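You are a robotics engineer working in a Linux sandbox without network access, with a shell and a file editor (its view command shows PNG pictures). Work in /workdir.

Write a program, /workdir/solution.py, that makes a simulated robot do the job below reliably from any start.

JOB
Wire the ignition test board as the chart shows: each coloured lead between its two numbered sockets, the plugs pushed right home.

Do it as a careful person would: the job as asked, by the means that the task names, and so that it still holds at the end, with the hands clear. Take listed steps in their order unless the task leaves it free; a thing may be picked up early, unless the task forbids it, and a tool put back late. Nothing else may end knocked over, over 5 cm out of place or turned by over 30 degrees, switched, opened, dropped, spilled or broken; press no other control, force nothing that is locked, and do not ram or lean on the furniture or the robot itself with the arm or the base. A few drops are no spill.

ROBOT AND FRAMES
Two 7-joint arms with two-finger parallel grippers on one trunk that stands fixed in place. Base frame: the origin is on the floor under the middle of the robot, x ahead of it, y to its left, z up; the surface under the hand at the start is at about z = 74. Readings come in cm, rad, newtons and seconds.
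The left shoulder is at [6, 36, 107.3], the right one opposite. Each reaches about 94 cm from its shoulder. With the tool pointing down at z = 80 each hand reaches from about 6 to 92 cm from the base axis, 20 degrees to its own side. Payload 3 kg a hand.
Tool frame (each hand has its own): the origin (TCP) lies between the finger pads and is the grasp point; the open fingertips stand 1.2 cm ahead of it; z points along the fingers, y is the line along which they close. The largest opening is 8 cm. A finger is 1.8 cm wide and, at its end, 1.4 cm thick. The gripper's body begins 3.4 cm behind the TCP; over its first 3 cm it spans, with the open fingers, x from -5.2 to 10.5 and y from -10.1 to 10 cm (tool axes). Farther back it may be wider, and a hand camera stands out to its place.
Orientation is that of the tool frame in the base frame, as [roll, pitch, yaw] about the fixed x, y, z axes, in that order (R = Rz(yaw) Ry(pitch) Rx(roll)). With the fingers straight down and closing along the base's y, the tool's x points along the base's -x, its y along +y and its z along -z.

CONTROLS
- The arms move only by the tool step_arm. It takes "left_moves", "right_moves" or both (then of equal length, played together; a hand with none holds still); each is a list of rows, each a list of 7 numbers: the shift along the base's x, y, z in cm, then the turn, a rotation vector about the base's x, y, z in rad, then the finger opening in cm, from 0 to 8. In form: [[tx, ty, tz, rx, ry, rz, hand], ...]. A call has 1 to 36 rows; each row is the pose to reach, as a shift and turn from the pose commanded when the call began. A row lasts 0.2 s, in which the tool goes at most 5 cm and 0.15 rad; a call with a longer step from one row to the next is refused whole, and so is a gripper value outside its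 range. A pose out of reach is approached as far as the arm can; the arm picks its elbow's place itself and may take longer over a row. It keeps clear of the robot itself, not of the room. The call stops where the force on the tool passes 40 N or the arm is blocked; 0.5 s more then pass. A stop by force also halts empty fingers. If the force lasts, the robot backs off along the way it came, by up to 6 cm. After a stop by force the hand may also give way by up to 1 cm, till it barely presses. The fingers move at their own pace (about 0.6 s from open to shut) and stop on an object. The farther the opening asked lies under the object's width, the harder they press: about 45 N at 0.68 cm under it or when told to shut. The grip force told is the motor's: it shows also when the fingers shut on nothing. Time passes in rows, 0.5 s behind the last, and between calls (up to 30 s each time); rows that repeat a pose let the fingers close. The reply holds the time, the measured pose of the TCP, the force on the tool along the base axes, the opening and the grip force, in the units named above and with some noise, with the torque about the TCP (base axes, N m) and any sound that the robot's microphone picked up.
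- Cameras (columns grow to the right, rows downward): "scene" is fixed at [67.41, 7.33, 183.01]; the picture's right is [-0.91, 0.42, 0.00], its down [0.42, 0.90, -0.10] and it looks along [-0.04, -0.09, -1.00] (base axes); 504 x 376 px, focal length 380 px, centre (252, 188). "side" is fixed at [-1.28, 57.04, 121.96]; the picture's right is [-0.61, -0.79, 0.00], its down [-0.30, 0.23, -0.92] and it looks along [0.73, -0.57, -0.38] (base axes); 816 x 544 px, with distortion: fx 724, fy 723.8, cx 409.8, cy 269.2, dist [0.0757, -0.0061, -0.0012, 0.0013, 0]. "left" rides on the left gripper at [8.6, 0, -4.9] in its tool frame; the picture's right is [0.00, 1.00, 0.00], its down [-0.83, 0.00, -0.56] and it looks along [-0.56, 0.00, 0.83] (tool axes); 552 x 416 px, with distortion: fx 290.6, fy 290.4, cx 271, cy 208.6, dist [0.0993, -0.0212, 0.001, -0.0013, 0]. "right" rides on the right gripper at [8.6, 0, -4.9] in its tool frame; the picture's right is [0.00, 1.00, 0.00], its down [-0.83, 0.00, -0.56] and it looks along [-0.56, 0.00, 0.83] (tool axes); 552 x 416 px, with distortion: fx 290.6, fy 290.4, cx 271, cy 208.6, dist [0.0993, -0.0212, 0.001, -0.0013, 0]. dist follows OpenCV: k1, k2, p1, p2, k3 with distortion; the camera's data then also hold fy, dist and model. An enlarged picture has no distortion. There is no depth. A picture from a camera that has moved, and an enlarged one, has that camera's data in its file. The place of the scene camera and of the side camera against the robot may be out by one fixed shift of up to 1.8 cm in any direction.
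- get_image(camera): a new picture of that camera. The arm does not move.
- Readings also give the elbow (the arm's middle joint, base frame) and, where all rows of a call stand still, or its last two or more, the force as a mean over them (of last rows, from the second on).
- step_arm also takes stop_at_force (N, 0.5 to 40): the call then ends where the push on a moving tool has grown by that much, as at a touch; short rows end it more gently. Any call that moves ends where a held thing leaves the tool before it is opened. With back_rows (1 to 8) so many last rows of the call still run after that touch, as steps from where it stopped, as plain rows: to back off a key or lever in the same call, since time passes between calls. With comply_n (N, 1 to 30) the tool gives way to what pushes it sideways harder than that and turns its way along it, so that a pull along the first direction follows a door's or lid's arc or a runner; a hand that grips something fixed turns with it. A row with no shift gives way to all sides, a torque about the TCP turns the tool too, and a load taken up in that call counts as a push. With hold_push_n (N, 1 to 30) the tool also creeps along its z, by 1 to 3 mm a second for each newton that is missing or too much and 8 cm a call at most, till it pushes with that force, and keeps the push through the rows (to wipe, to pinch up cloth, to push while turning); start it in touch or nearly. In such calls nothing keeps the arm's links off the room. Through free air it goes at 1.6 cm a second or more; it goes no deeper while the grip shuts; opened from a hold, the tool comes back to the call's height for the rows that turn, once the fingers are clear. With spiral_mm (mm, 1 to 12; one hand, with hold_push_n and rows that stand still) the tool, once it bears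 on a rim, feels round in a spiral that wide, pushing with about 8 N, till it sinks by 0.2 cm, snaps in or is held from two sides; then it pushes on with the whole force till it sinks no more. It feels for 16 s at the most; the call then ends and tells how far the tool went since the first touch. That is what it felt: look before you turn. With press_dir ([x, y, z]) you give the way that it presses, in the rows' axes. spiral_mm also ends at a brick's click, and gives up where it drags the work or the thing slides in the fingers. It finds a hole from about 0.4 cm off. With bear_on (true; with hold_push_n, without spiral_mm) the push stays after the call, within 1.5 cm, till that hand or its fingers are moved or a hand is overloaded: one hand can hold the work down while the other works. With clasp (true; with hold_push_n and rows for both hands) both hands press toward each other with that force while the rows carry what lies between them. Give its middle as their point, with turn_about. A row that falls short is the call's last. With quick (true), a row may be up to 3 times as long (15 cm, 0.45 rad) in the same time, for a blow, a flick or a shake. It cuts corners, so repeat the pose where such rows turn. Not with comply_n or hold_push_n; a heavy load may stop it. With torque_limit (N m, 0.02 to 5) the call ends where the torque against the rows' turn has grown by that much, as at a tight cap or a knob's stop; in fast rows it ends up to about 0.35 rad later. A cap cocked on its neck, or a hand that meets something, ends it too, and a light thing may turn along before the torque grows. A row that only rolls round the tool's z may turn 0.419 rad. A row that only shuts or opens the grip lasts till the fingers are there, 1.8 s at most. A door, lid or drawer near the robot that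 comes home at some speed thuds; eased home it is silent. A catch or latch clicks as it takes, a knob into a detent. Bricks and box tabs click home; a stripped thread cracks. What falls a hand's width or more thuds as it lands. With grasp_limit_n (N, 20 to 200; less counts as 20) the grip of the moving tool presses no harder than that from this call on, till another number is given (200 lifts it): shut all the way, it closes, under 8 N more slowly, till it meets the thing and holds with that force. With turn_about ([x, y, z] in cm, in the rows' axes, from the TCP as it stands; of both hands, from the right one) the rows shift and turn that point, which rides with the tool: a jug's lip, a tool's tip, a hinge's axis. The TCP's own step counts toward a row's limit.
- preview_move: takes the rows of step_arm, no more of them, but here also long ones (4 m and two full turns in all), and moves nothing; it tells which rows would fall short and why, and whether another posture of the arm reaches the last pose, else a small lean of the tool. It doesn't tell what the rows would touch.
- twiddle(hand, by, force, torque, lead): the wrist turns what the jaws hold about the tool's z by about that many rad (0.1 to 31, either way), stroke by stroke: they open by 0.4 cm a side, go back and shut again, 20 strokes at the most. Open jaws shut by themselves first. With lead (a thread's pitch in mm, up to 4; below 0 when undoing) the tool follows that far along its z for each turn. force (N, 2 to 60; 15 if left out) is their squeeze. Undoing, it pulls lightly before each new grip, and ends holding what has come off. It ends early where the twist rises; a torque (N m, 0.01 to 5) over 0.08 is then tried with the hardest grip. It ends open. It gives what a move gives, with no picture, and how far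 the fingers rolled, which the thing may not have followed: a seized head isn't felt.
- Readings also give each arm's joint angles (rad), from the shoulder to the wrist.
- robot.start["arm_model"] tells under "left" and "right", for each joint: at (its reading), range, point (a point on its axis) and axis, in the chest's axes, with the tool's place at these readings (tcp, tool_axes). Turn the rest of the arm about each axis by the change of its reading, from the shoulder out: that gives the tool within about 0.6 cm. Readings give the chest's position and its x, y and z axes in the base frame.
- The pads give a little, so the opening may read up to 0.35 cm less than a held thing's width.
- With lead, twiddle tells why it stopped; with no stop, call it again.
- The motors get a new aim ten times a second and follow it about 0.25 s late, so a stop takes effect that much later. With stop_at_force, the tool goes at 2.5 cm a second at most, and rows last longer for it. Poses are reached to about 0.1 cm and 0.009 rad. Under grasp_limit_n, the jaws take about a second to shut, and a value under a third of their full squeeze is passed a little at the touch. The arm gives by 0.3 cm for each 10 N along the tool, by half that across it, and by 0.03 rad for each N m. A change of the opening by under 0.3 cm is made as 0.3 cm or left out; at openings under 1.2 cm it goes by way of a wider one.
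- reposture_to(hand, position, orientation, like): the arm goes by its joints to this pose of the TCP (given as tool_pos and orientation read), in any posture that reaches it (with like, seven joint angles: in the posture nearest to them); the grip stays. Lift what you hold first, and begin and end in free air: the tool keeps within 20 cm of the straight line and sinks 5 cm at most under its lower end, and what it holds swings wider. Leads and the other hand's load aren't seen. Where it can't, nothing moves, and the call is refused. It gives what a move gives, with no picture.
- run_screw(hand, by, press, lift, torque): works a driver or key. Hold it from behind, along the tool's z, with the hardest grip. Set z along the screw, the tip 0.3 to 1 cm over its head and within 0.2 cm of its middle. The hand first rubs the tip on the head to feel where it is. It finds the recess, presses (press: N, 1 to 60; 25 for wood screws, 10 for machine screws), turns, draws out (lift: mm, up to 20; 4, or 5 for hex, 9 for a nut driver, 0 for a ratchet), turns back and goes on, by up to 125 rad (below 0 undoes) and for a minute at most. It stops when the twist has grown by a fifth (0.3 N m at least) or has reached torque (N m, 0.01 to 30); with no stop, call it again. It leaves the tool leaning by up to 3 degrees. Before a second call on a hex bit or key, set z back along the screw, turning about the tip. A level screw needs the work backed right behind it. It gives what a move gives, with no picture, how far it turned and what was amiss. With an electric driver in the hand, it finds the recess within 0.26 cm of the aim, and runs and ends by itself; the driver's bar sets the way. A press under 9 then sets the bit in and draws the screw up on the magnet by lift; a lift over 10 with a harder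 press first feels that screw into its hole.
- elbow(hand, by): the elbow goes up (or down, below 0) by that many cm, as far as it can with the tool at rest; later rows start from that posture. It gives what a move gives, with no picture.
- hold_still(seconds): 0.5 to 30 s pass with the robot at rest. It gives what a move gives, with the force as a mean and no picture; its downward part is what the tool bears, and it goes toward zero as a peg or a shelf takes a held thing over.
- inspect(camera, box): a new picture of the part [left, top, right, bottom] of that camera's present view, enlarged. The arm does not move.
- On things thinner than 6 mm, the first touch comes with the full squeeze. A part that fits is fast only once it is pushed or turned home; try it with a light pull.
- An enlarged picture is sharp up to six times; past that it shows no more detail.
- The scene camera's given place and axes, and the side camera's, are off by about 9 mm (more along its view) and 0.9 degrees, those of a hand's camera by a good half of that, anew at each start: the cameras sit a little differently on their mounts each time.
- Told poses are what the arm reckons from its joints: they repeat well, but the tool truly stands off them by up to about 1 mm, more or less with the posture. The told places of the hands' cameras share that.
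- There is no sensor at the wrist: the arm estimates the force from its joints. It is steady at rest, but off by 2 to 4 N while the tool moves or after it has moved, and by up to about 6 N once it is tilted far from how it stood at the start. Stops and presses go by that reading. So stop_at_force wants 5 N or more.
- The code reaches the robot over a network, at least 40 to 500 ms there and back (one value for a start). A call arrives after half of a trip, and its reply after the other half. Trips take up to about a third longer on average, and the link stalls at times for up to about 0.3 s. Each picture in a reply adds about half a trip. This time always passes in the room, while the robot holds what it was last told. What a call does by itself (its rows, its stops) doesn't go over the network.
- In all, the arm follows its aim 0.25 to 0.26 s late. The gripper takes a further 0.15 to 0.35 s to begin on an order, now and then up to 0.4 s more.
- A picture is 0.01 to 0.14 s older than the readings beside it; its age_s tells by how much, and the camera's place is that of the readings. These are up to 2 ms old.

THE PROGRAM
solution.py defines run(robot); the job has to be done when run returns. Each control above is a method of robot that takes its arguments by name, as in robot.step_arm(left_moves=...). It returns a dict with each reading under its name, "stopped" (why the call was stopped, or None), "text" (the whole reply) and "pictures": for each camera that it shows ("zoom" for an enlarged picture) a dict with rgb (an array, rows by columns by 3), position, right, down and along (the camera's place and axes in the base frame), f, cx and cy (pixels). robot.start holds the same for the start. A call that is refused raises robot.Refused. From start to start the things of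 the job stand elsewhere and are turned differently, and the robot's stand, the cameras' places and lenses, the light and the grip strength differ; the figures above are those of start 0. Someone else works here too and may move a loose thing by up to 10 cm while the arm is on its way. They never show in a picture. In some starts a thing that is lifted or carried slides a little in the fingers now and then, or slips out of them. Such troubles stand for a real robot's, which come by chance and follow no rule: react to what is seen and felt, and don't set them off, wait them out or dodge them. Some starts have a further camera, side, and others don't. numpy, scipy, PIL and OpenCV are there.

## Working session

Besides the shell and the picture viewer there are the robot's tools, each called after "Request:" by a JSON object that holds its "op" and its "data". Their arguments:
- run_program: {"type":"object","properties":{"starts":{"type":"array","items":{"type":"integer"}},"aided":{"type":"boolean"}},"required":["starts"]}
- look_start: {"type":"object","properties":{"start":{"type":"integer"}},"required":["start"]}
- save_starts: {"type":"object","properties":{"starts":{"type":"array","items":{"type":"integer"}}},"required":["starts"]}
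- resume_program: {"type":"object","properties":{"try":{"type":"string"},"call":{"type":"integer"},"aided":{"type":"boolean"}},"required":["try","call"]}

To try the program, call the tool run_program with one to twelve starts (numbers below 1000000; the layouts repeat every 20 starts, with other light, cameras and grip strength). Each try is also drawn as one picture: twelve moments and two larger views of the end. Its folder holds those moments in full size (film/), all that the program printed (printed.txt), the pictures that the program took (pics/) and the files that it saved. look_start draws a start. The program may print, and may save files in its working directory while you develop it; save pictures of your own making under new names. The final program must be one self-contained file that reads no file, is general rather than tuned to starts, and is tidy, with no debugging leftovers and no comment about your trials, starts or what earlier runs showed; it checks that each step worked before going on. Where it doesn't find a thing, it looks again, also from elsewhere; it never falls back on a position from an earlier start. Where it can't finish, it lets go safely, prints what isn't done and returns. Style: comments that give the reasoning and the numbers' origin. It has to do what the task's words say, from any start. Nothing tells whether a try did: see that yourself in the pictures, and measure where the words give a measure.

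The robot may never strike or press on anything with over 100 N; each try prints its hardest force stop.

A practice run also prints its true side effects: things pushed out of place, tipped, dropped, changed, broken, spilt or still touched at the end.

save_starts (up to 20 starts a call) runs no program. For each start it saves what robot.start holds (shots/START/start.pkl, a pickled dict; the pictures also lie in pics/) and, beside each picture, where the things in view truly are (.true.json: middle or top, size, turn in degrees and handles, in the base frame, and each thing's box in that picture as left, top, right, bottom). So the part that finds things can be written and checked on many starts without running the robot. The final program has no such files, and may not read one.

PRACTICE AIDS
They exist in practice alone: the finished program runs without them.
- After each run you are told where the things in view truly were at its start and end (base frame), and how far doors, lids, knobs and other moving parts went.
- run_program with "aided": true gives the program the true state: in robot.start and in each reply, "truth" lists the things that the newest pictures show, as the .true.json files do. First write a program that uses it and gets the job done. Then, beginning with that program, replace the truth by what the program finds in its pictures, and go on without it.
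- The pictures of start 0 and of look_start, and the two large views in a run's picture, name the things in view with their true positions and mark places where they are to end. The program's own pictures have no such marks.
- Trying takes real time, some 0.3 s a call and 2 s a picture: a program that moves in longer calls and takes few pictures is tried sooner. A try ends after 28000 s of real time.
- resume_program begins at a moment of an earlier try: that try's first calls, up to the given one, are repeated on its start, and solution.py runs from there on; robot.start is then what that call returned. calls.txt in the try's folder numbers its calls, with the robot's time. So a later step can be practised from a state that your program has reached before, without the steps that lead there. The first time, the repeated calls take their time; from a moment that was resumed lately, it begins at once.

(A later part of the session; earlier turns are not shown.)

```bash
cd /workdir && ls && ls dev src runs | head -150 && wc -l src/*.py && cat dev/build.sh && cat dev/hook.py
```

```text
__pycache__
dev
pics
runs
shots
solution.py
src
start0
v
dev:
base0.py
build.sh
dist.py
emp.py
far.py
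far2.py
farpics.py
ft.py
geo0.py
hook.py
kin.py
lg.py
m.py
mock.py
mont.py
out.py
rc.py
replay.py
res.py
sl.py
t1.py
t10.py
t11.py
t12.py
t13.py
t14.py
t15.py
t16.py
t2.py
t3.py
t4.py
t5.py
t6.py
t7.py
t8.py
t9.py
truths.py
wind.py
x1.py
x2.py
x3.py
x4.py

runs:
002_start2
003_start2
004_start2
005_start2
006_start2
006_start22
007_start102
007_start2
007_start22
007_start42
007_start62
007_start82
008_start102
008_start122
008_start142
008_start2
008_start22
008_start42
008_start62
008_start82
009_start122
009_start2
009_start42
009_start82
010_start200
010_start201
010_start204
010_start205
010_start207
010_start208
010_start210
010_start214
010_start215
010_start217
010_start218
010_start219
011_start1
011_start104
011_start110
011_start25
011_start27
011_start3
011_start42
011_start48
011_start66
011_start74
011_start80
011_start97
012_start25
013_start0
013_start1
013_start11
013_start12
013_start13
013_start15
013_start3
013_start4
013_start5
013_start6
013_start7
013_start9
014_start0

src:
a_base.py
b_survey.py
c_chart.py
d_room.py
e_find.py
f_pick.py
g_turn.py
h_insert.py
i_main.py
  374 src/a_base.py
  166 src/b_survey.py
   88 src/c_chart.py
   94 src/d_room.py
  153 src/e_find.py
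  151 src/f_pick.py
   87 src/g_turn.py
  205 src/h_insert.py
  121 src/i_main.py
 1439 total
#!/bin/sh
# usage: build.sh [extra files]  -> solution.py with the development hook
cd /workdir && cat src/*.py "$@" dev/hook.py > solution.py && python3 -m py_compile solution.py

# ---- development only: records every reply, sends prints to a file
import sys as _sys, pickle as _pickle, time as _time, traceback as _tb, os as _os
np.set_printoptions(precision=3, suppress=True, linewidth=170)
class _Rec:
    def __init__(s, robot):
        s._r = robot; s.start = robot.start; s.Refused = robot.Refused; s.n = 0; s.f = open('rec.pkl', 'wb'); s.t = 0; s.truth = robot.start.get('truth')
        s.put('start', {}, robot.start)
    def put(s, name, kw, r):
        r = dict(r)
        if 'pictures' in r: r['pictures'] = {c: {k: v for k, v in p.items() if k != 'rgb'} for c, p in r['pictures'].items()}
        _pickle.dump((s.n, name, kw, r), s.f); s.f.flush()
    def __getattr__(s, name):
        def f(**kw):
            r = getattr(s._r, name)(**kw); s.n += 1; s.put(name, kw, r); s.t = r.get('t', s.t)
            if r.get('pictures'): s.truth = r.get('truth')
            return r
        return f
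REC = None
def note(*a):
    print(f'[{REC.n} {REC.t:.0f}s]' if REC else '', *[round(float(v), 3) if isinstance(v, (float, np.floating)) else v for v in a])
def true_plugs(colour):
    return [(t['centre'], t['tilt']) for t in (REC.truth or []) if t['name'] == colour + ' plug'] if REC else []
def save_cal(board, hands, chart):
    _pickle.dump((board.origin, board.axes, {h.name: h.mount_error for h in hands}, {h.name: h.cream for h in hands}, chart.origin, chart.axes), open('cal.pkl', 'wb'))
_run = run
def run(robot):
    global REC
    out = _sys.stdout; _sys.stdout = open('my.txt', 'w', buffering=1); REC = _Rec(robot); t0 = _time.process_time()
    try: _run(REC)
    except Exception:
        _tb.print_exc(file=_sys.stdout); print('CRASH', _tb.format_exc()[-300:], file=out)
    print('cpu', round(_time.process_time() - t0, 1)); _sys.stdout = out
```

```bash
cd /workdir && cat src/a_base.py
```

```text
"""Wires the ignition test board as its chart shows."""
import contextlib
import functools
import itertools

import cv2
import numpy as np
from scipy.optimize import least_squares, linear_sum_assignment
from scipy.sparse.csgraph import dijkstra
from scipy.spatial.distance import cdist
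from scipy.spatial.transform import Rotation

UP = np.array([0.0, 0.0, 1.0])


class Trouble(Exception):
    """A step did not work; the caller decides whether to try again."""


# ---------------------------------------------------------------- geometry

def turn(axis, degrees):
    return Rotation.from_euler(axis, degrees, degrees=True).as_matrix()


def tool_axes(yaw, lean=0.0):
    """Axes of a tool whose camera looks along the heading `yaw` (degrees).

    With lean 0 the fingers point straight down. A positive lean swings them
    toward the heading and lowers the camera, a negative one raises it.
    """
    return turn("z", yaw) @ turn("y", -lean) @ np.diag([-1.0, 1.0, -1.0])


def yaw_and_lean(pose):
    yaw = heading(pose.axes[:, 1]) - 90
    return yaw, np.degrees(np.arctan2(pose.axes[:, 2] @ level(yaw), -pose.axes[2, 2]))


def unit(v):
    v = np.asarray(v, float)
    return v / np.maximum(np.linalg.norm(v, axis=-1, keepdims=True), 1e-9)


def dot(a, b):
    return np.sum(a * b, axis=-1)


def heading(v):
    return np.degrees(np.arctan2(v[1], v[0]))


def level(degrees):
    """Horizontal unit vectors with these headings."""
    angle = np.radians(degrees)
    return np.stack([np.cos(angle), np.sin(angle), 0 * angle], axis=-1)


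class Frame:
    """A place and three axes, given in the base frame."""

    def __init__(self, origin, axes):
        self.origin = np.array(origin, float)
        self.axes = np.array(axes, float)

    def to_base(self, points):
        return np.asarray(points, float) @ self.axes.T + self.origin

    def to_local(self, points):
        return (np.asarray(points, float) - self.origin) @ self.axes

    def shifted(self, by):
        return Frame(self.origin + by, self.axes)

    @staticmethod
    def placing(local_point, at, axes):
        """The frame with these axes that has its point `local_point` at `at`."""
        return Frame(np.asarray(at, float) - axes @ np.asarray(local_point, float), axes)


def grid(xs, ys, z=0.0):
    """Points of a plane as an array of len(xs) rows and len(ys) columns."""
    x, y = np.meshgrid(xs, ys, indexing="ij")
    return np.stack([x, y, np.full(x.shape, z)], axis=-1)


def disc(outer, inner=-1.0):
    """Structuring element: a disc or a ring, radii in pixels."""
    reach = np.arange(-int(outer), int(outer) + 1)
    r = np.hypot(*np.meshgrid(reach, reach))
    return ((r <= outer) & (r > inner)).astype(np.uint8)


def corners(low, high):
    return np.array(list(itertools.product(*zip(low, high))), float)


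def wrap(degrees, middle=0.0):
    """The same angle within half a turn of `middle`."""
    return (degrees - middle + 180) % 360 - 180 + middle


def ramp(value, low, high):
    return np.clip((value - low) / (high - low), 0, 1)


def climb(score, start, steps, rounds, reach=2):
    """Best parameters near `start` and their score, by a grid that halves each round.

    `score` rates many parameter rows at once.
    """
    best, steps = np.array(start, float), np.array(steps, float)
    for _ in range(rounds):
        offsets = np.array(list(itertools.product(range(-reach, reach + 1), repeat=len(best))))
        trials = best + offsets * steps
        values = score(trials)
        best, steps, reach = trials[values.argmax()], steps / 2, min(reach, 2)
    return best, values.max()


# ---------------------------------------------------------------- pictures

HUES = ("red", "blue", "yellow", "green")
COLOURS = HUES + ("white", "black")


def hue_maps(relative):
    """Likeness to each hue and to no hue at all, and the log brightness.

    Colours come relative to the cream of the socket blocks, which takes out the
    camera's cast. In log(R/G), log(G/B) the wood then lies at (0.17, 0.2), red at
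    (0.9, 0), blue (-0.35, -0.6), yellow (0.1, 0.9), green (-0.7, 0.4), and white and
    black near (-0.04, -0.08). The limits lie about half way between.
    """
    logs = np.log(relative + 0.04).astype(np.float32)
    u, v = logs[..., 0] - logs[..., 1], logs[..., 1] - logs[..., 2]
    return {"red": ramp(u - abs(v), 0.25, 0.6),
            "blue": ramp(-v - 0.3 * u, 0.3, 0.5),
            "yellow": ramp(v - abs(u - 0.1), 0.3, 0.58),
            "green": ramp(v - 2 * u, 0.3, 0.7) * ramp(-u, 0.1, 0.25),
            "plain": 1 - ramp(np.hypot(u + 0.04, v + 0.08), 0.17, 0.29)}, logs.mean(axis=-1)


class View:
    """A hand camera's picture, with the error of the camera's mount taken out."""

    def __init__(self, picture, hand):
        self.rgb = picture["rgb"].astype(np.float32)
        told = np.array([picture["right"], picture["down"], picture["along"]], float).T
        self.told = Frame(picture["position"], Rotation.from_matrix(told).as_matrix())
        self.focal = np.array([picture["f"], picture.get("fy", picture["f"])])
        self.centre = np.array([picture["cx"], picture["cy"]])
        self.dist = np.array(picture.get("dist", np.zeros(5)), float)
        self.hand, self.tool, self.opening = hand, hand.pose, hand.width
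        self.correct(hand.mount_error)

    def correct(self, error):
        self.camera = Frame(self.told.to_base(error[:3]),
                            self.told.axes @ Rotation.from_rotvec(error[3:]).as_matrix())

    def project(self, points):
        """Pixels of base-frame points; far outside the picture for those not in view."""
        q = self.camera.to_local(points)
        depth = np.maximum(q[..., 2], 1e-6)
        x, y = q[..., 0] / depth, q[..., 1] / depth
        r2 = np.minimum(x * x + y * y, 2.5)  # the lens polynomial folds back farther out
        k1, k2, p1, p2, k3 = self.dist
        radial = 1 + r2 * (k1 + r2 * (k2 + r2 * k3))
        bent = np.stack([x * radial + 2 * p1 * x * y + p2 * (r2 + 2 * x * x),
                         y * radial + 2 * p2 * x * y + p1 * (r2 + 2 * y * y)], axis=-1)
        return np.where(r2[..., None] < 2.5, bent * self.focal + self.centre, -1e4)

    def sample(self, image, points):
        """Values of `image` (laid out like the picture) at these points; NaN outside."""
        pixels = self.project(points).astype(np.float32)
        flat = pixels.reshape(-1, 2)
        padded = np.pad(flat, ((0, -len(flat) % 256), (0, 0))).reshape(-1, 256, 2)
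        values = cv2.remap(image, padded, None, cv2.INTER_LINEAR, borderValue=(np.nan,) * 4)
        return values.reshape(-1, *image.shape[2:])[:len(flat)].reshape(
            pixels.shape[:-1] + image.shape[2:])

    def without_fingers(self, image):
        """A copy of `image` with NaN where the camera's own fingers are."""
        hidden = np.zeros(image.shape[:2], np.uint8)
        for side in (-1, 1):
            inner = self.opening / 2 - 0.2
            finger = np.vstack([corners((-1.1, inner, 1.4), (1.1, inner + 1.9, -0.7)),
                                corners((-1.4, inner, -2.2), (1.4, inner + 3.1, -3.4))])
            pixels = self.project(self.tool.to_base(finger * (1, side, 1)))
            pixels = pixels[pixels[:, 0] > -1e3].astype(np.int32)
            cv2.fillConvexPoly(hidden, cv2.convexHull(pixels), 1)
        result = image.copy()
        result[hidden > 0] = np.nan
        return result

    def grey(self):
        return self.without_fingers(self.rgb.mean(axis=2))

    def tints(self):
        """For each lead colour and for "wood", how much each pixel looks like it, 0 to 1."""
        hues, light = hue_maps(self.rgb / self.hand.cream)
        wood = 1.001 - np.max(list(hues.values()), axis=0)
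        # White and black count against the wood near by, so that shadows do not matter.
        light -= cv2.blur(light * wood, (121, 121)) / cv2.blur(wood, (121, 121))
        # Blur takes the plain hue from a thin cord, but leaves it bright or dark. A glint
        # on black plastic is about as bright as the wood.
        plain, hueless = hues.pop("plain"), 1 - np.max(list(hues.values()), axis=0)
        hues.update(white=np.maximum(plain * ramp(light, 0.1, 0.35), hueless * ramp(light, 0.35, 0.7)),
                    black=np.maximum(plain * ramp(light, 0.2, -0.1), hueless * ramp(light, -0.25, -0.55)),
                    wood=wood)
        return {name: self.without_fingers(cv2.GaussianBlur(image, (0, 0), 0.7))
                for name, image in hues.items()}


# ---------------------------------------------------------------- the robot

ROW_SHIFT = 4.5     # cm a row; the robot allows 5
ROW_TURN = 0.135    # rad a row; the robot allows 0.15
ROW_ROLL = 0.35     # rad a row about the fingers' own axis; the robot allows 0.419
MAX_ROWS = 36
SHOULDER = np.array([6.0, 36.0, 107.3])
CAMERA = np.array([8.6, 0.0, -4.9])     # in the tool frame


class Hand:
    """One arm with its gripper and camera. `side` is 1 for the left, -1 for the right."""

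    def __init__(self, robot, name, side):
        self.robot, self.name, self.side = robot, name, side
        self.shoulder = SHOULDER * (1, side, 1)
        self.reading = robot.start
        self.opening = min(8.0, self.width)
        self.mount_error = np.zeros(6)
        self.cream = np.full(3, 200.0)  # how its camera sees the socket blocks
        self.other = None
        self.view = View(robot.start["pictures"][name], self)

    @property
    def pose(self):
        return Frame(self.reading[self.name + "_tool_pos"],
                     Rotation.from_euler("xyz", self.reading[self.name + "_orientation"]).as_matrix())

    @property
    def width(self):
        return self.reading[self.name + "_width"]

    @property
    def force(self):
        return np.array(self.reading[self.name + "_contact_force"])

    def call(self, control, **arguments):
        try:
            self.reading = self.other.reading = control(**arguments)
        except self.robot.Refused as refusal:
            raise Trouble(f"{self.name} hand: {refusal}") from refusal
        return self.reading

    def path(self, targets, speed):
        """Poses, one a row, along straight lines through the targets."""
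        poses, last = [], self.pose
        for target in targets:
            shift = target.origin - last.origin
            spin = Rotation.from_matrix(target.axes @ last.axes.T).as_rotvec()
            rolls = not shift.any() and np.allclose(target.axes[:, 2], last.axes[:, 2])
            count = max(1, int(np.ceil(max(
                np.linalg.norm(shift) / speed,
                np.linalg.norm(spin) / (ROW_ROLL if rolls else ROW_TURN)))))
            poses += [Frame(last.origin + shift * k / count,
                            Rotation.from_rotvec(spin * k / count).as_matrix() @ last.axes)
                      for k in range(1, count + 1)]
            last = target
        return poses

    def rows(self, poses):
        start = self.pose
        return [[*map(float, pose.origin - start.origin),
                 *map(float, Rotation.from_matrix(pose.axes @ start.axes.T).as_rotvec()),
                 float(self.opening)] for pose in poses]

    def move(self, *targets, opening=None, speed=ROW_SHIFT):
        """Goes through the targets in free air; raises Trouble if it does not get there."""
        if opening is not None:
            self.opening = opening
        poses = self.path(targets, speed)
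        while poses:
            rows = self.rows(poses[:MAX_ROWS])
            # A row's turn is a rotation vector, which flips over at half a turn.
            rows = rows[:1] + list(itertools.takewhile(
                lambda row: np.linalg.norm(row[3:6]) < 2.9, rows[1:]))
            reply = self.call(self.robot.step_arm, **{self.name + "_moves": rows})
            goal, poses = poses[len(rows) - 1], poses[len(rows):]
            if reply["stopped"]:
                raise Trouble(f"{self.name} hand: {reply['stopped']}")
            if "out of reach" in reply["text"] and self.distance_to(goal) > 0.5:
                raise Trouble(f"the {self.name} hand cannot reach {np.round(goal.origin)}")
            if poses:
                poses = self.path(poses[:1], ROW_SHIFT) + poses[1:]

    def easiest_yaw(self, place):
        """The middle of the wrist's range there; it turns 164 degrees either way."""
        return heading(place - self.shoulder) - 45 * self.side

    def wrist_turn(self, pose):
        return abs(wrap(yaw_and_lean(pose)[0] - self.easiest_yaw(pose.origin)))

    def travel(self, *targets, **options):
        """Like move, but the wrist turns the way round that its range allows."""
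        def values(pose):
            yaw, lean = yaw_and_lean(pose)
            return np.array([*pose.origin, wrap(yaw, self.easiest_yaw(pose.origin)), lean])

        poses = []
        for start, end in itertools.pairwise(map(values, (self.pose, *targets))):
            parts = int(abs(end - start)[3:].max() / 50) + 1
            poses += [Frame(step[:3], tool_axes(*step[3:]))
                      for step in np.linspace(start, end, parts + 1)[1:]]
        self.move(*poses, **options)

    def raise_elbow(self):
        """Close to the shoulder the arm swings its elbow aside; this puts it back on top."""
        wrist = self.pose.to_base((0, 0, -21))
        aside = unit(np.cross(UP, wrist - self.shoulder))
        off = (self.reading[self.name + "_elbow"] - self.shoulder) @ aside
        if abs(off) > 10:
            with contextlib.suppress(Trouble):
                self.call(self.robot.elbow, hand=self.name, by=25)
            note("elbow", self.name, off, (self.reading[self.name + "_elbow"] - self.shoulder) @ aside, self.reading[self.name + "_joint angles"])

    def distance_to(self, target):
        """How far the hand is from a pose; a turn counts as its arc at 5 cm."""
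        spin = Rotation.from_matrix(target.axes @ self.pose.axes.T).magnitude()
        return max(np.linalg.norm(target.origin - self.pose.origin), 5 * spin)

    def settle(self, target, within=0.05):
        """A move ends some 0.1 cm off; repeating it takes that out."""
        for _ in range(2):
            if self.distance_to(target) > within:
                self.move(target)

    def grip(self, opening):
        self.opening = opening
        still = [0.0] * 6 + [float(opening)]
        self.call(self.robot.step_arm, **{self.name + "_moves": [still, still]})
        return self.width

    def feel(self, target, force, step=0.25):
        """Moves slowly toward the target; True if that force stopped it on the way."""
        rows = self.rows(self.path([target], step)[:MAX_ROWS])
        reply = self.call(self.robot.step_arm, stop_at_force=force,
                          **{self.name + "_moves": rows})
        return bool(reply["stopped"])

    def look(self):
        picture = self.robot.get_image(camera=self.name)["pictures"][self.name]
        self.view = View(picture, self)
        return self.view

    def zoom(self, point, span):
        """An enlarged picture that is `span` cm high at that point."""
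        last = self.view
        last.correct(self.mount_error)
        point = last.tool.to_base(self.pose.to_local(point))  # the camera rides with the tool
        size = np.array(last.rgb.shape[1::-1], float)
        scale = span * last.focal[1] / last.camera.to_local(point)[2] / size[1]
        half = size * np.clip(scale, 1 / 6, 0.9) / 2
        middle = np.clip(last.project(point), half, size - half - 1)
        box = [int(v) for v in (*(middle - half), *(middle + half))]
        return View(self.robot.inspect(camera=self.name, box=box)["pictures"]["zoom"], self)

    def home(self):
        """In front of its own shoulder, clear of the bench and of the other arm."""
        return Frame((42, 40 * self.side, 102), tool_axes(0))
```

```bash
cd /workdir && cat src/b_survey.py src/c_chart.py src/d_room.py
```

```text
# ---------------------------------------------------------------- the board

# The board's make, measured in pictures. Its frame has the origin in the mouth of
# socket 9, x toward the chart and y to the left.
SOCKETS = {1: (8, 16.2), 2: (8, 12.8), 3: (8, 9.4), 4: (9.8, -1.7), 5: (8, -13.2),
           6: (0, 14.5), 7: (0, 11.1), 8: (0, 3.4), 9: (0, 0), 10: (0, -3.4),
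           11: (0, -6.8), 12: (0, -13.2)}
HOLES = np.array([(*xy, 0.0) for xy in SOCKETS.values()])
SOCKET_HEIGHT = 4.0                         # above the bench
PLATE = ((-3.0, -18.4), (17.8, 18.8))       # low and high corner
BLOCK = ((-2.7, -1.7), (1.3, 1.7))          # the cream block round each hole


def rough_board(view, bench_z):
    """The board's frame to about a centimetre, from the pattern of cream blocks."""
    step = 0.4
    xs, ys = np.arange(15, 90, step), np.arange(-55, 55, step)
    plan = view.sample(view.grey(), grid(xs, ys, bench_z + SOCKET_HEIGHT))
    plan = np.nan_to_num(plan, nan=np.nanmedian(plan))
    reach = np.arange(-24, 24, step)
    middle = np.array([4.0, 0.0, 0.0])
    best = (0.0, None)
    for yaw in range(-45, 46, 3):
        local = (grid(reach, reach) @ turn("z", yaw) + middle)[..., :2]
        plate = np.all((local > PLATE[0]) & (local < (12, PLATE[1][1])), axis=-1)
        beside = local[..., None, :] - HOLES[:, :2]
        cream = np.all((beside > BLOCK[0]) & (beside < BLOCK[1]), axis=-1).any(axis=-1)
        pattern = ((cream - cream[plate].mean()) * plate).astype(np.float32)
        # Normalised by the picture's spread over the plate alone.
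        total, mean, square = (cv2.filter2D(image, -1, kernel) for image, kernel in (
            (plan, pattern), (plan, plate / plate.sum()), (plan * plan, plate / plate.sum())))
        match = total / np.sqrt(np.maximum(square - mean * mean, 100)
                                * plate.sum() * np.sum(pattern ** 2))
        i, j = np.unravel_index(match.argmax(), match.shape)
        if match[i, j] > best[0]:
            best = (match[i, j], Frame.placing(middle, (xs[i], ys[j], bench_z + SOCKET_HEIGHT),
                                               turn("z", yaw)))
    note("rough", best[0])
    return best[1] if best[0] > 0.45 else None


def spot_contrast(plan, step, radius):
    """How much darker a full disc is than the whole ring round it, from 0 to 1.

    Strokes of print are too thin to fill the disc, or they cross the ring.
    """
    plan = np.nan_to_num(plan, nan=0.0)
    inside = cv2.dilate(plan, disc(0.45 * radius / step))
    ring = cv2.erode(plan, disc(2.0 * radius / step, 1.6 * radius / step))
    return np.maximum(ring - inside, 0) / np.maximum(ring, 30)


def hole_middle(view, guess, search):
    """Middle of the socket hole near `guess`, in that level plane, or None."""
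    step = 0.025
    reach = np.arange(-search - 0.7, search + 0.7, step)
    points = guess + grid(reach, reach)
    plan = view.sample(view.grey(), points)
    contrast = spot_contrast(cv2.GaussianBlur(plan, (0, 0), 1), step, 0.33)
    away = np.linalg.norm(points - guess, axis=-1)
    contrast[away > search] = 0
    if contrast.max() < 0.15:
        return None
    middle = points[contrast > 0.7 * contrast.max()].mean(axis=0)
    for _ in range(3):
        away = np.linalg.norm(points - middle, axis=-1)
        cream = np.nanmedian(plan[(away > 0.5) & (away < 0.65)])
        inside = np.nanmedian(plan[away < 0.2])
        # Saturating early keeps glints on the metal rim from pulling the middle aside.
        dark = np.nan_to_num(np.clip(2 * (cream - plan) / (cream - inside) - 0.4, 0, 1))
        dark *= away < 0.5
        if not dark.any():
            return None
        middle = np.average(points.reshape(-1, 3), axis=0, weights=dark.ravel())
    return middle


def see_holes(view, board):
    """(socket index, pixel) of the holes in a picture, the board being known roughly."""
    step, search = 0.06, 2.5
    xs, ys = np.arange(-4, 14, step), np.arange(-18, 21, step)
    plan = view.sample(view.grey(), board.to_base(grid(xs, ys)))
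    contrast = cv2.dilate(spot_contrast(plan, step, 0.33), disc(0.4 / step))
    # One shift has to explain all the holes, so that none is taken for its neighbour.
    n = int(search / step)
    cells = np.round((HOLES[:, :2] - (xs[0], ys[0])) / step).astype(int)
    votes = sum(contrast[i - n:i + n + 1, j - n:j + n + 1] for i, j in cells)
    votes = cv2.GaussianBlur(votes, (0, 0), 0.2 / step)
    shift = (np.array(np.unravel_index(votes.argmax(), votes.shape)) - n) * step
    middles = [hole_middle(view, board.to_base(hole + (*shift, 0)), 0.7) for hole in HOLES]
    return [(index, view.project(middle)) for index, middle in enumerate(middles)
            if middle is not None]


def adjust(board, sightings, hands):
    """Fits the board's frame and both camera mounts to all sightings of the holes."""
    def unpack(x):
        for hand, error in zip(hands, x[4:].reshape(-1, 6)):
            hand.mount_error = error.copy()
        return Frame(x[:3], turn("z", x[3]))

    def misses(x):
        holes = unpack(x).to_base(HOLES)
        parts = []
        for view, seen in sightings:
            view.correct(view.hand.mount_error)
            indices, pixels = zip(*seen)
            parts.append((view.project(holes[list(indices)]) - pixels).ravel())
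        # The task gives the mounts' error as about 0.5 cm and 0.5 degrees.
        prior = x[4:] / np.tile([0.5] * 3 + [0.009] * 3, len(hands))
        return np.concatenate(parts + [0.3 * prior])

    first = np.concatenate([board.origin, [heading(board.axes[:, 0])]]
                           + [hand.mount_error for hand in hands])
    fit = least_squares(misses, first, loss="soft_l1", f_scale=0.5, x_scale="jac")
    return unpack(fit.x), np.sqrt(np.mean(np.minimum(fit.fun ** 2, 4)))


# Tool place over the board (x, y toward the hand's own side, z), yaw and lean of the
# pictures that calibrate a camera. Only wide turns about two axes tell the mount's
# offset from the board's place.
CALIBRATION_POSES = [((4, 0, 20), 0, -28), ((3, 7, 13), 0, 10), ((5, -3, 14), 55, 0),
                     ((5, 4, 16), -60, -10), ((6, 12, 14), -105, 0)]


def survey_board(hands):
    """Finds the board, and calibrates both hand cameras on its holes."""
    bench_z = 74.0  # as the task states; the fit below refines it
    board = None
    for y, lean in ((0, -10), (15, -20), (-15, -20), (0, 5)):
        hands[0].move(Frame((36, y, 108), tool_axes(0, lean)), opening=8)
        board = rough_board(hands[0].look(), bench_z)
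        if board is not None:
            break
    if board is None:
        raise Trouble("the board is not to be seen")

    views = []
    for nudge in (0, 3):
        for hand in hands:
            for (x, y, z), yaw, lean in CALIBRATION_POSES:
                pose = Frame(board.to_base((x, (y + nudge) * hand.side, z + nudge)),
                             tool_axes(yaw * hand.side, lean))
                hand.move(pose, pose)
                views.append(hand.look())
            hand.move(hand.home())
        # A mount that is far out hides some holes at first; each fit brings more in.
        for _ in range(3):
            for view in views:
                view.correct(view.hand.mount_error)
            sightings = [(view, see_holes(view, board)) for view in views]
            sightings = [(view, seen) for view, seen in sightings if len(seen) >= 3]
            if sightings:
                board, error = adjust(board, sightings, hands)
        counts = [sum(len(seen) for view, seen in sightings if view.hand is hand)
                  for hand in hands]
        note("board", board.origin, heading(board.axes[:, 0]), counts, error, [hand.mount_error for hand in hands])
        if min(counts) >= 30 and error < 0.8:  # pixels; the arm's own error makes up to 0.5
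            for hand in hands:
                cream = np.vstack([view.sample(view.rgb, board.to_base(HOLES + (0.8, 0.8, 0)))
                                   for view in views if view.hand is hand])
                # The darker ones, since a camera may be at its limit on the brightest.
                hand.cream = np.nanpercentile(cream, 25, axis=0)
            return board
    raise Trouble("the board's sockets could not be made out")

# ---------------------------------------------------------------- the chart

# The chart's frame has the origin in the middle of its foot, x up the sheet and y to
# the left. Its diagram is a plan of the board with a dot for each socket. The sizes
# are measured in pictures.
CHART_SIZE = (30.0, 42.0)
CHART_LEAN = 18
WALL_BEHIND_CHART = 11.2    # the chart stands against the wall
DOTS = HOLES * (0.915, 1, 0) + (13.8, -0.37, 0)
AROUND = level(np.arange(0, 360, 45))


def chart_frame(x, y, yaw, bench_z):
    return Frame((x, y, bench_z), turn("z", yaw) @ turn("y", CHART_LEAN - 90))


def dot_contrast(view, grey, places, axes):
    """How much darker than the paper round them dots at these places are, from 0 to 1."""
    inside, ring = (view.sample(grey, places[..., None, :] + radius * AROUND[1::2] @ axes.T)
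                    for radius in (0.27, 0.85))  # slantwise, where no line leaves a dot
    return np.nan_to_num(np.clip(1 - inside.mean(axis=-1) / ring.min(axis=-1), 0, 1))


def find_chart(view, board):
    """The chart's frame, from the pattern of its dots, or None."""
    grey = cv2.GaussianBlur(view.grey(), (0, 0), 1)
    bench_z = board.origin[2] - SOCKET_HEIGHT

    def score(trials):
        values = np.zeros(len(trials))
        for yaw in np.unique(trials[:, 2]):
            these = trials[:, 2] == yaw
            chart = chart_frame(0, 0, yaw, bench_z)
            places = chart.to_base(DOTS) + (trials[these] * (1, 1, 0))[:, None]
            values[these] = dot_contrast(view, grey, places, chart.axes).mean(axis=1)
        return values

    behind = board.to_base((22, 0, 0))  # the search covers 7 cm round this, and 10 degrees
    best, value = climb(score, (*behind[:2], 0), (0.35, 0.35, 0.5), 3, reach=20)
    note("chart", best - (*behind[:2], 0), value)
    return chart_frame(*best, bench_z) if value > 0.35 else None


def line_colours(view, chart, dot_place):
    """How well each lead colour fits the line that leaves a dot of the diagram."""
    reach = np.arange(-1.2, 1.2, 0.04)
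    patch = dot_place + grid(reach, reach)
    plan = np.nan_to_num(view.sample(view.grey(), chart.to_base(patch)), nan=255)
    round_dark = cv2.filter2D(plan, -1, disc(0.48 / 0.04).astype(np.float32))
    middle = patch.reshape(-1, 3)[round_dark.argmin()]
    paper = np.median(view.sample(view.rgb, chart.to_base(middle + 0.85 * AROUND[1::2])), axis=0)
    # Cuts across the four ways out, on both sides of the outline of the dot's box.
    # A dot's radius is 0.5 cm, and a line is 0.3 cm wide inside its casing.
    ways, across = AROUND[::2, None], np.roll(AROUND[::2], 1, axis=0)[:, None]
    cuts = np.stack([view.sample(view.rgb, chart.to_base(
        middle + ways * np.array([[0.65], [1.0]]) + across * offset))
        for offset in np.arange(-7, 8) * 0.05]) / paper
    hues, light = hue_maps(cuts)
    core = light[6:9].mean(axis=0)
    casing = np.maximum(light[:6].min(axis=0), light[9:].min(axis=0))
    fits = {colour: hues[colour][6:9].mean(axis=0) for colour in HUES}
    plain = 1 - np.max(list(fits.values()), axis=0)
    fits["white"] = plain * ramp(core - casing, 0.05, 0.25) * ramp(core, -0.6, -0.3)
    fits["black"] = plain * ramp(-core, 0.4, 0.8)
    return np.nan_to_num([fits[colour].min(axis=1).max() for colour in COLOURS])


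def read_chart(hands, board):
    """The chart's frame, and the two sockets of each colour."""
    for hand, x, z, lean in ((hands[0], 3, 22, 42), (hands[1], 2, 22, 42), (hands[1], 5, 20, 45)):
        pose = Frame(board.to_base((x, 0, z)), tool_axes(0, lean))
        hand.move(pose, pose)
        chart = find_chart(hand.look(), board)
        fits = np.zeros((len(DOTS), len(COLOURS)))
        if chart is not None:
            for half in (DOTS[:, 1] > 1, DOTS[:, 1] <= 1):
                view = hand.zoom(chart.to_base((DOTS[half].min(0) + DOTS[half].max(0)) / 2), 17)
                fits[half] = [line_colours(view, chart, place) for place in DOTS[half]]
        hand.move(hand.home())
        # Each colour has two ends and each socket takes one.
        dots, ends = linear_sum_assignment(np.repeat(fits, 2, axis=1), maximize=True)
        note("fits", fits[dots, ends // 2].round(2), np.sort(fits, axis=1)[:, -2].round(2))
        if fits[dots, ends // 2].min() > 0.4:
            numbers = np.array(list(SOCKETS))
            return chart, {colour: [int(number) for number in numbers[ends // 2 == k]]
                           for k, colour in enumerate(COLOURS)}
    raise Trouble("the chart could not be read")

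# ---------------------------------------------------------------- what is in the way

# The board's parts in its frame, measured in pictures: low corner, high corner, round?
BOARD_PARTS = [((*PLATE[0], -4), (*PLATE[1], -2.1), False),
               ((9.5, 8.8, -4), (17.5, 16.8, 0), True),         # stator
               ((1.5, 9.6, -4), (4.8, 16, 0), False),           # heat sink
               ((1.7, -5.8, -4), (6, 2.4, 0), False),           # ignition unit
               ((11.5, -6, -4), (17, 4, 1.2), False),           # coil
               ((9.6, -17.3, -4), (17.8, -9.1, 2.2), True),     # lamp
               ((2.2, -14.6, -4), (4.4, -11.8, 0.9), False)]    # button, with 0.5 cm to spare
BOARD_PARTS += [(hole + (*BLOCK[0], -4), hole + (*BLOCK[1], 0), False) for hole in HOLES]
BENCH_DEPTH, BENCH_HALF_WIDTH = 38.0, 50.5      # from the wall, and from the chart's middle
NEAREST_X = 39.0
SILL_DEPTH, SILL_HEIGHT = 10.0, 44.0            # the window sill over the bench


@functools.cache
def hand_shape(opening):
    """Balls (x, y, z, radius in the tool frame) that outline the gripper and wrist."""
    def sheet(xs, ys, z, radius=0.0):
        return [(x, y, z, radius) for x in xs for y in ys]

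    balls = []
    for side in (-1, 1):
        for z, half, thick in ((1.2, 0.9, 1.5), (0.2, 0.9, 1.5), (-0.8, 1.0, 1.6), (-2.2, 1.2, 2.6)):
            balls += sheet((-half, 0, half), side * (opening / 2 + np.linspace(0, thick, 3)), z)
    for z in (-3.4, -6.0, -9.0):
        balls += sheet((-2, -1, 0, 1, 2), np.linspace(-10.2, 10.2, 21), z)
    for z in (-4.5, -8.4):
        balls += sheet((-5.2, -4), (-2.5, -1.2, 0, 1.2, 2.5), z)
    balls += [(9.3, 0, -6.3, 2.3)] + [(0, 0, z, 6.0) for z in (-14, -19, -24)]
    return np.array(balls)


class Bench:
    """Where the board, the chart and the wall are, and which sockets are filled."""

    def __init__(self, board, chart):
        self.board, self.chart = board, chart
        self.z = board.origin[2] - SOCKET_HEIGHT
        self.wall = chart.origin[0] + WALL_BEHIND_CHART
        self.seated = {}    # socket: the hand that pushed the plug home, and its pose then
        room = Frame((self.wall, chart.origin[1], self.z), np.eye(3))
        half = CHART_SIZE[1] / 2
        self.solids = [(board, *part) for part in BOARD_PARTS] + [
            (chart, (0, -half, -20), (CHART_SIZE[0], half, 0.3), False),
            (room, (0, -200, 0), (50, 200, 200), False),
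            (room, (-SILL_DEPTH, -200, SILL_HEIGHT), (50, 200, 200), False)]

    def hole(self, socket):
        return self.board.to_base((*SOCKETS[socket], 0))

    def distance(self, points):
        """From each point to the nearest fixed thing or seated plug, but for the bench top."""
        # A seated plug is 3.6 cm high, and its cord goes on upright for a bit.
        plugs = [(Frame(self.hole(socket), np.eye(3)), (-r, -r, 0), (r, r, top), True)
                 for socket in self.seated for r, top in ((0.6, 2.7), (0.3, 4.2))]
        nearest = np.inf
        for frame, low, high, is_round in self.solids + plugs:
            half = np.subtract(high, low) / 2
            offset = abs(frame.to_local(points) - low - half)
            if is_round:
                offset[..., 0], offset[..., 1] = np.hypot(offset[..., 0], offset[..., 1]), 0
            outside = offset - half
            nearest = np.minimum(nearest, np.linalg.norm(np.maximum(outside, 0), axis=-1)
                                 + np.minimum(outside.max(axis=-1), 0))
        return nearest

    def clearance(self, poses, opening):
        """The least room round the hand in any of these poses."""
        balls = hand_shape(opening)
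        return (self.distance(np.array([pose.to_base(balls[:, :3]) for pose in poses]))
                - balls[:, 3]).min()

    def is_bare(self, points):
        """Which points are over the bench top and beside everything that stands on it."""
        return ((self.distance(points) > 0.3) & (points[..., 0] > self.wall - BENCH_DEPTH)
                & (abs(points[..., 1] - self.chart.origin[1]) < BENCH_HALF_WIDTH))

    def beside(self, side, x, y, height):
        """A place on one side of the board: from socket 9 ahead and outward, over the bench."""
        return np.array([self.board.origin[0] + x, self.board.origin[1] + side * y, self.z + height])

    def way_down(self, pose):
        """Poses from free air down to a pose on the bench.

        High up, the hand has to stay out from under the sill (it is 11.5 cm wide from
        its middle), and the arm cannot fold much closer than x = 39.
        """
        x = pose.origin[0]
        shift = np.clip(x, NEAREST_X, self.wall - SILL_DEPTH - 11.5) - x
        return [pose.shifted((shift, 0, 16)), pose.shifted((shift, 0, 10)),
                pose.shifted((0.3 * shift, 0, 7)), pose.shifted((0, 0, 3.5)), pose]
```

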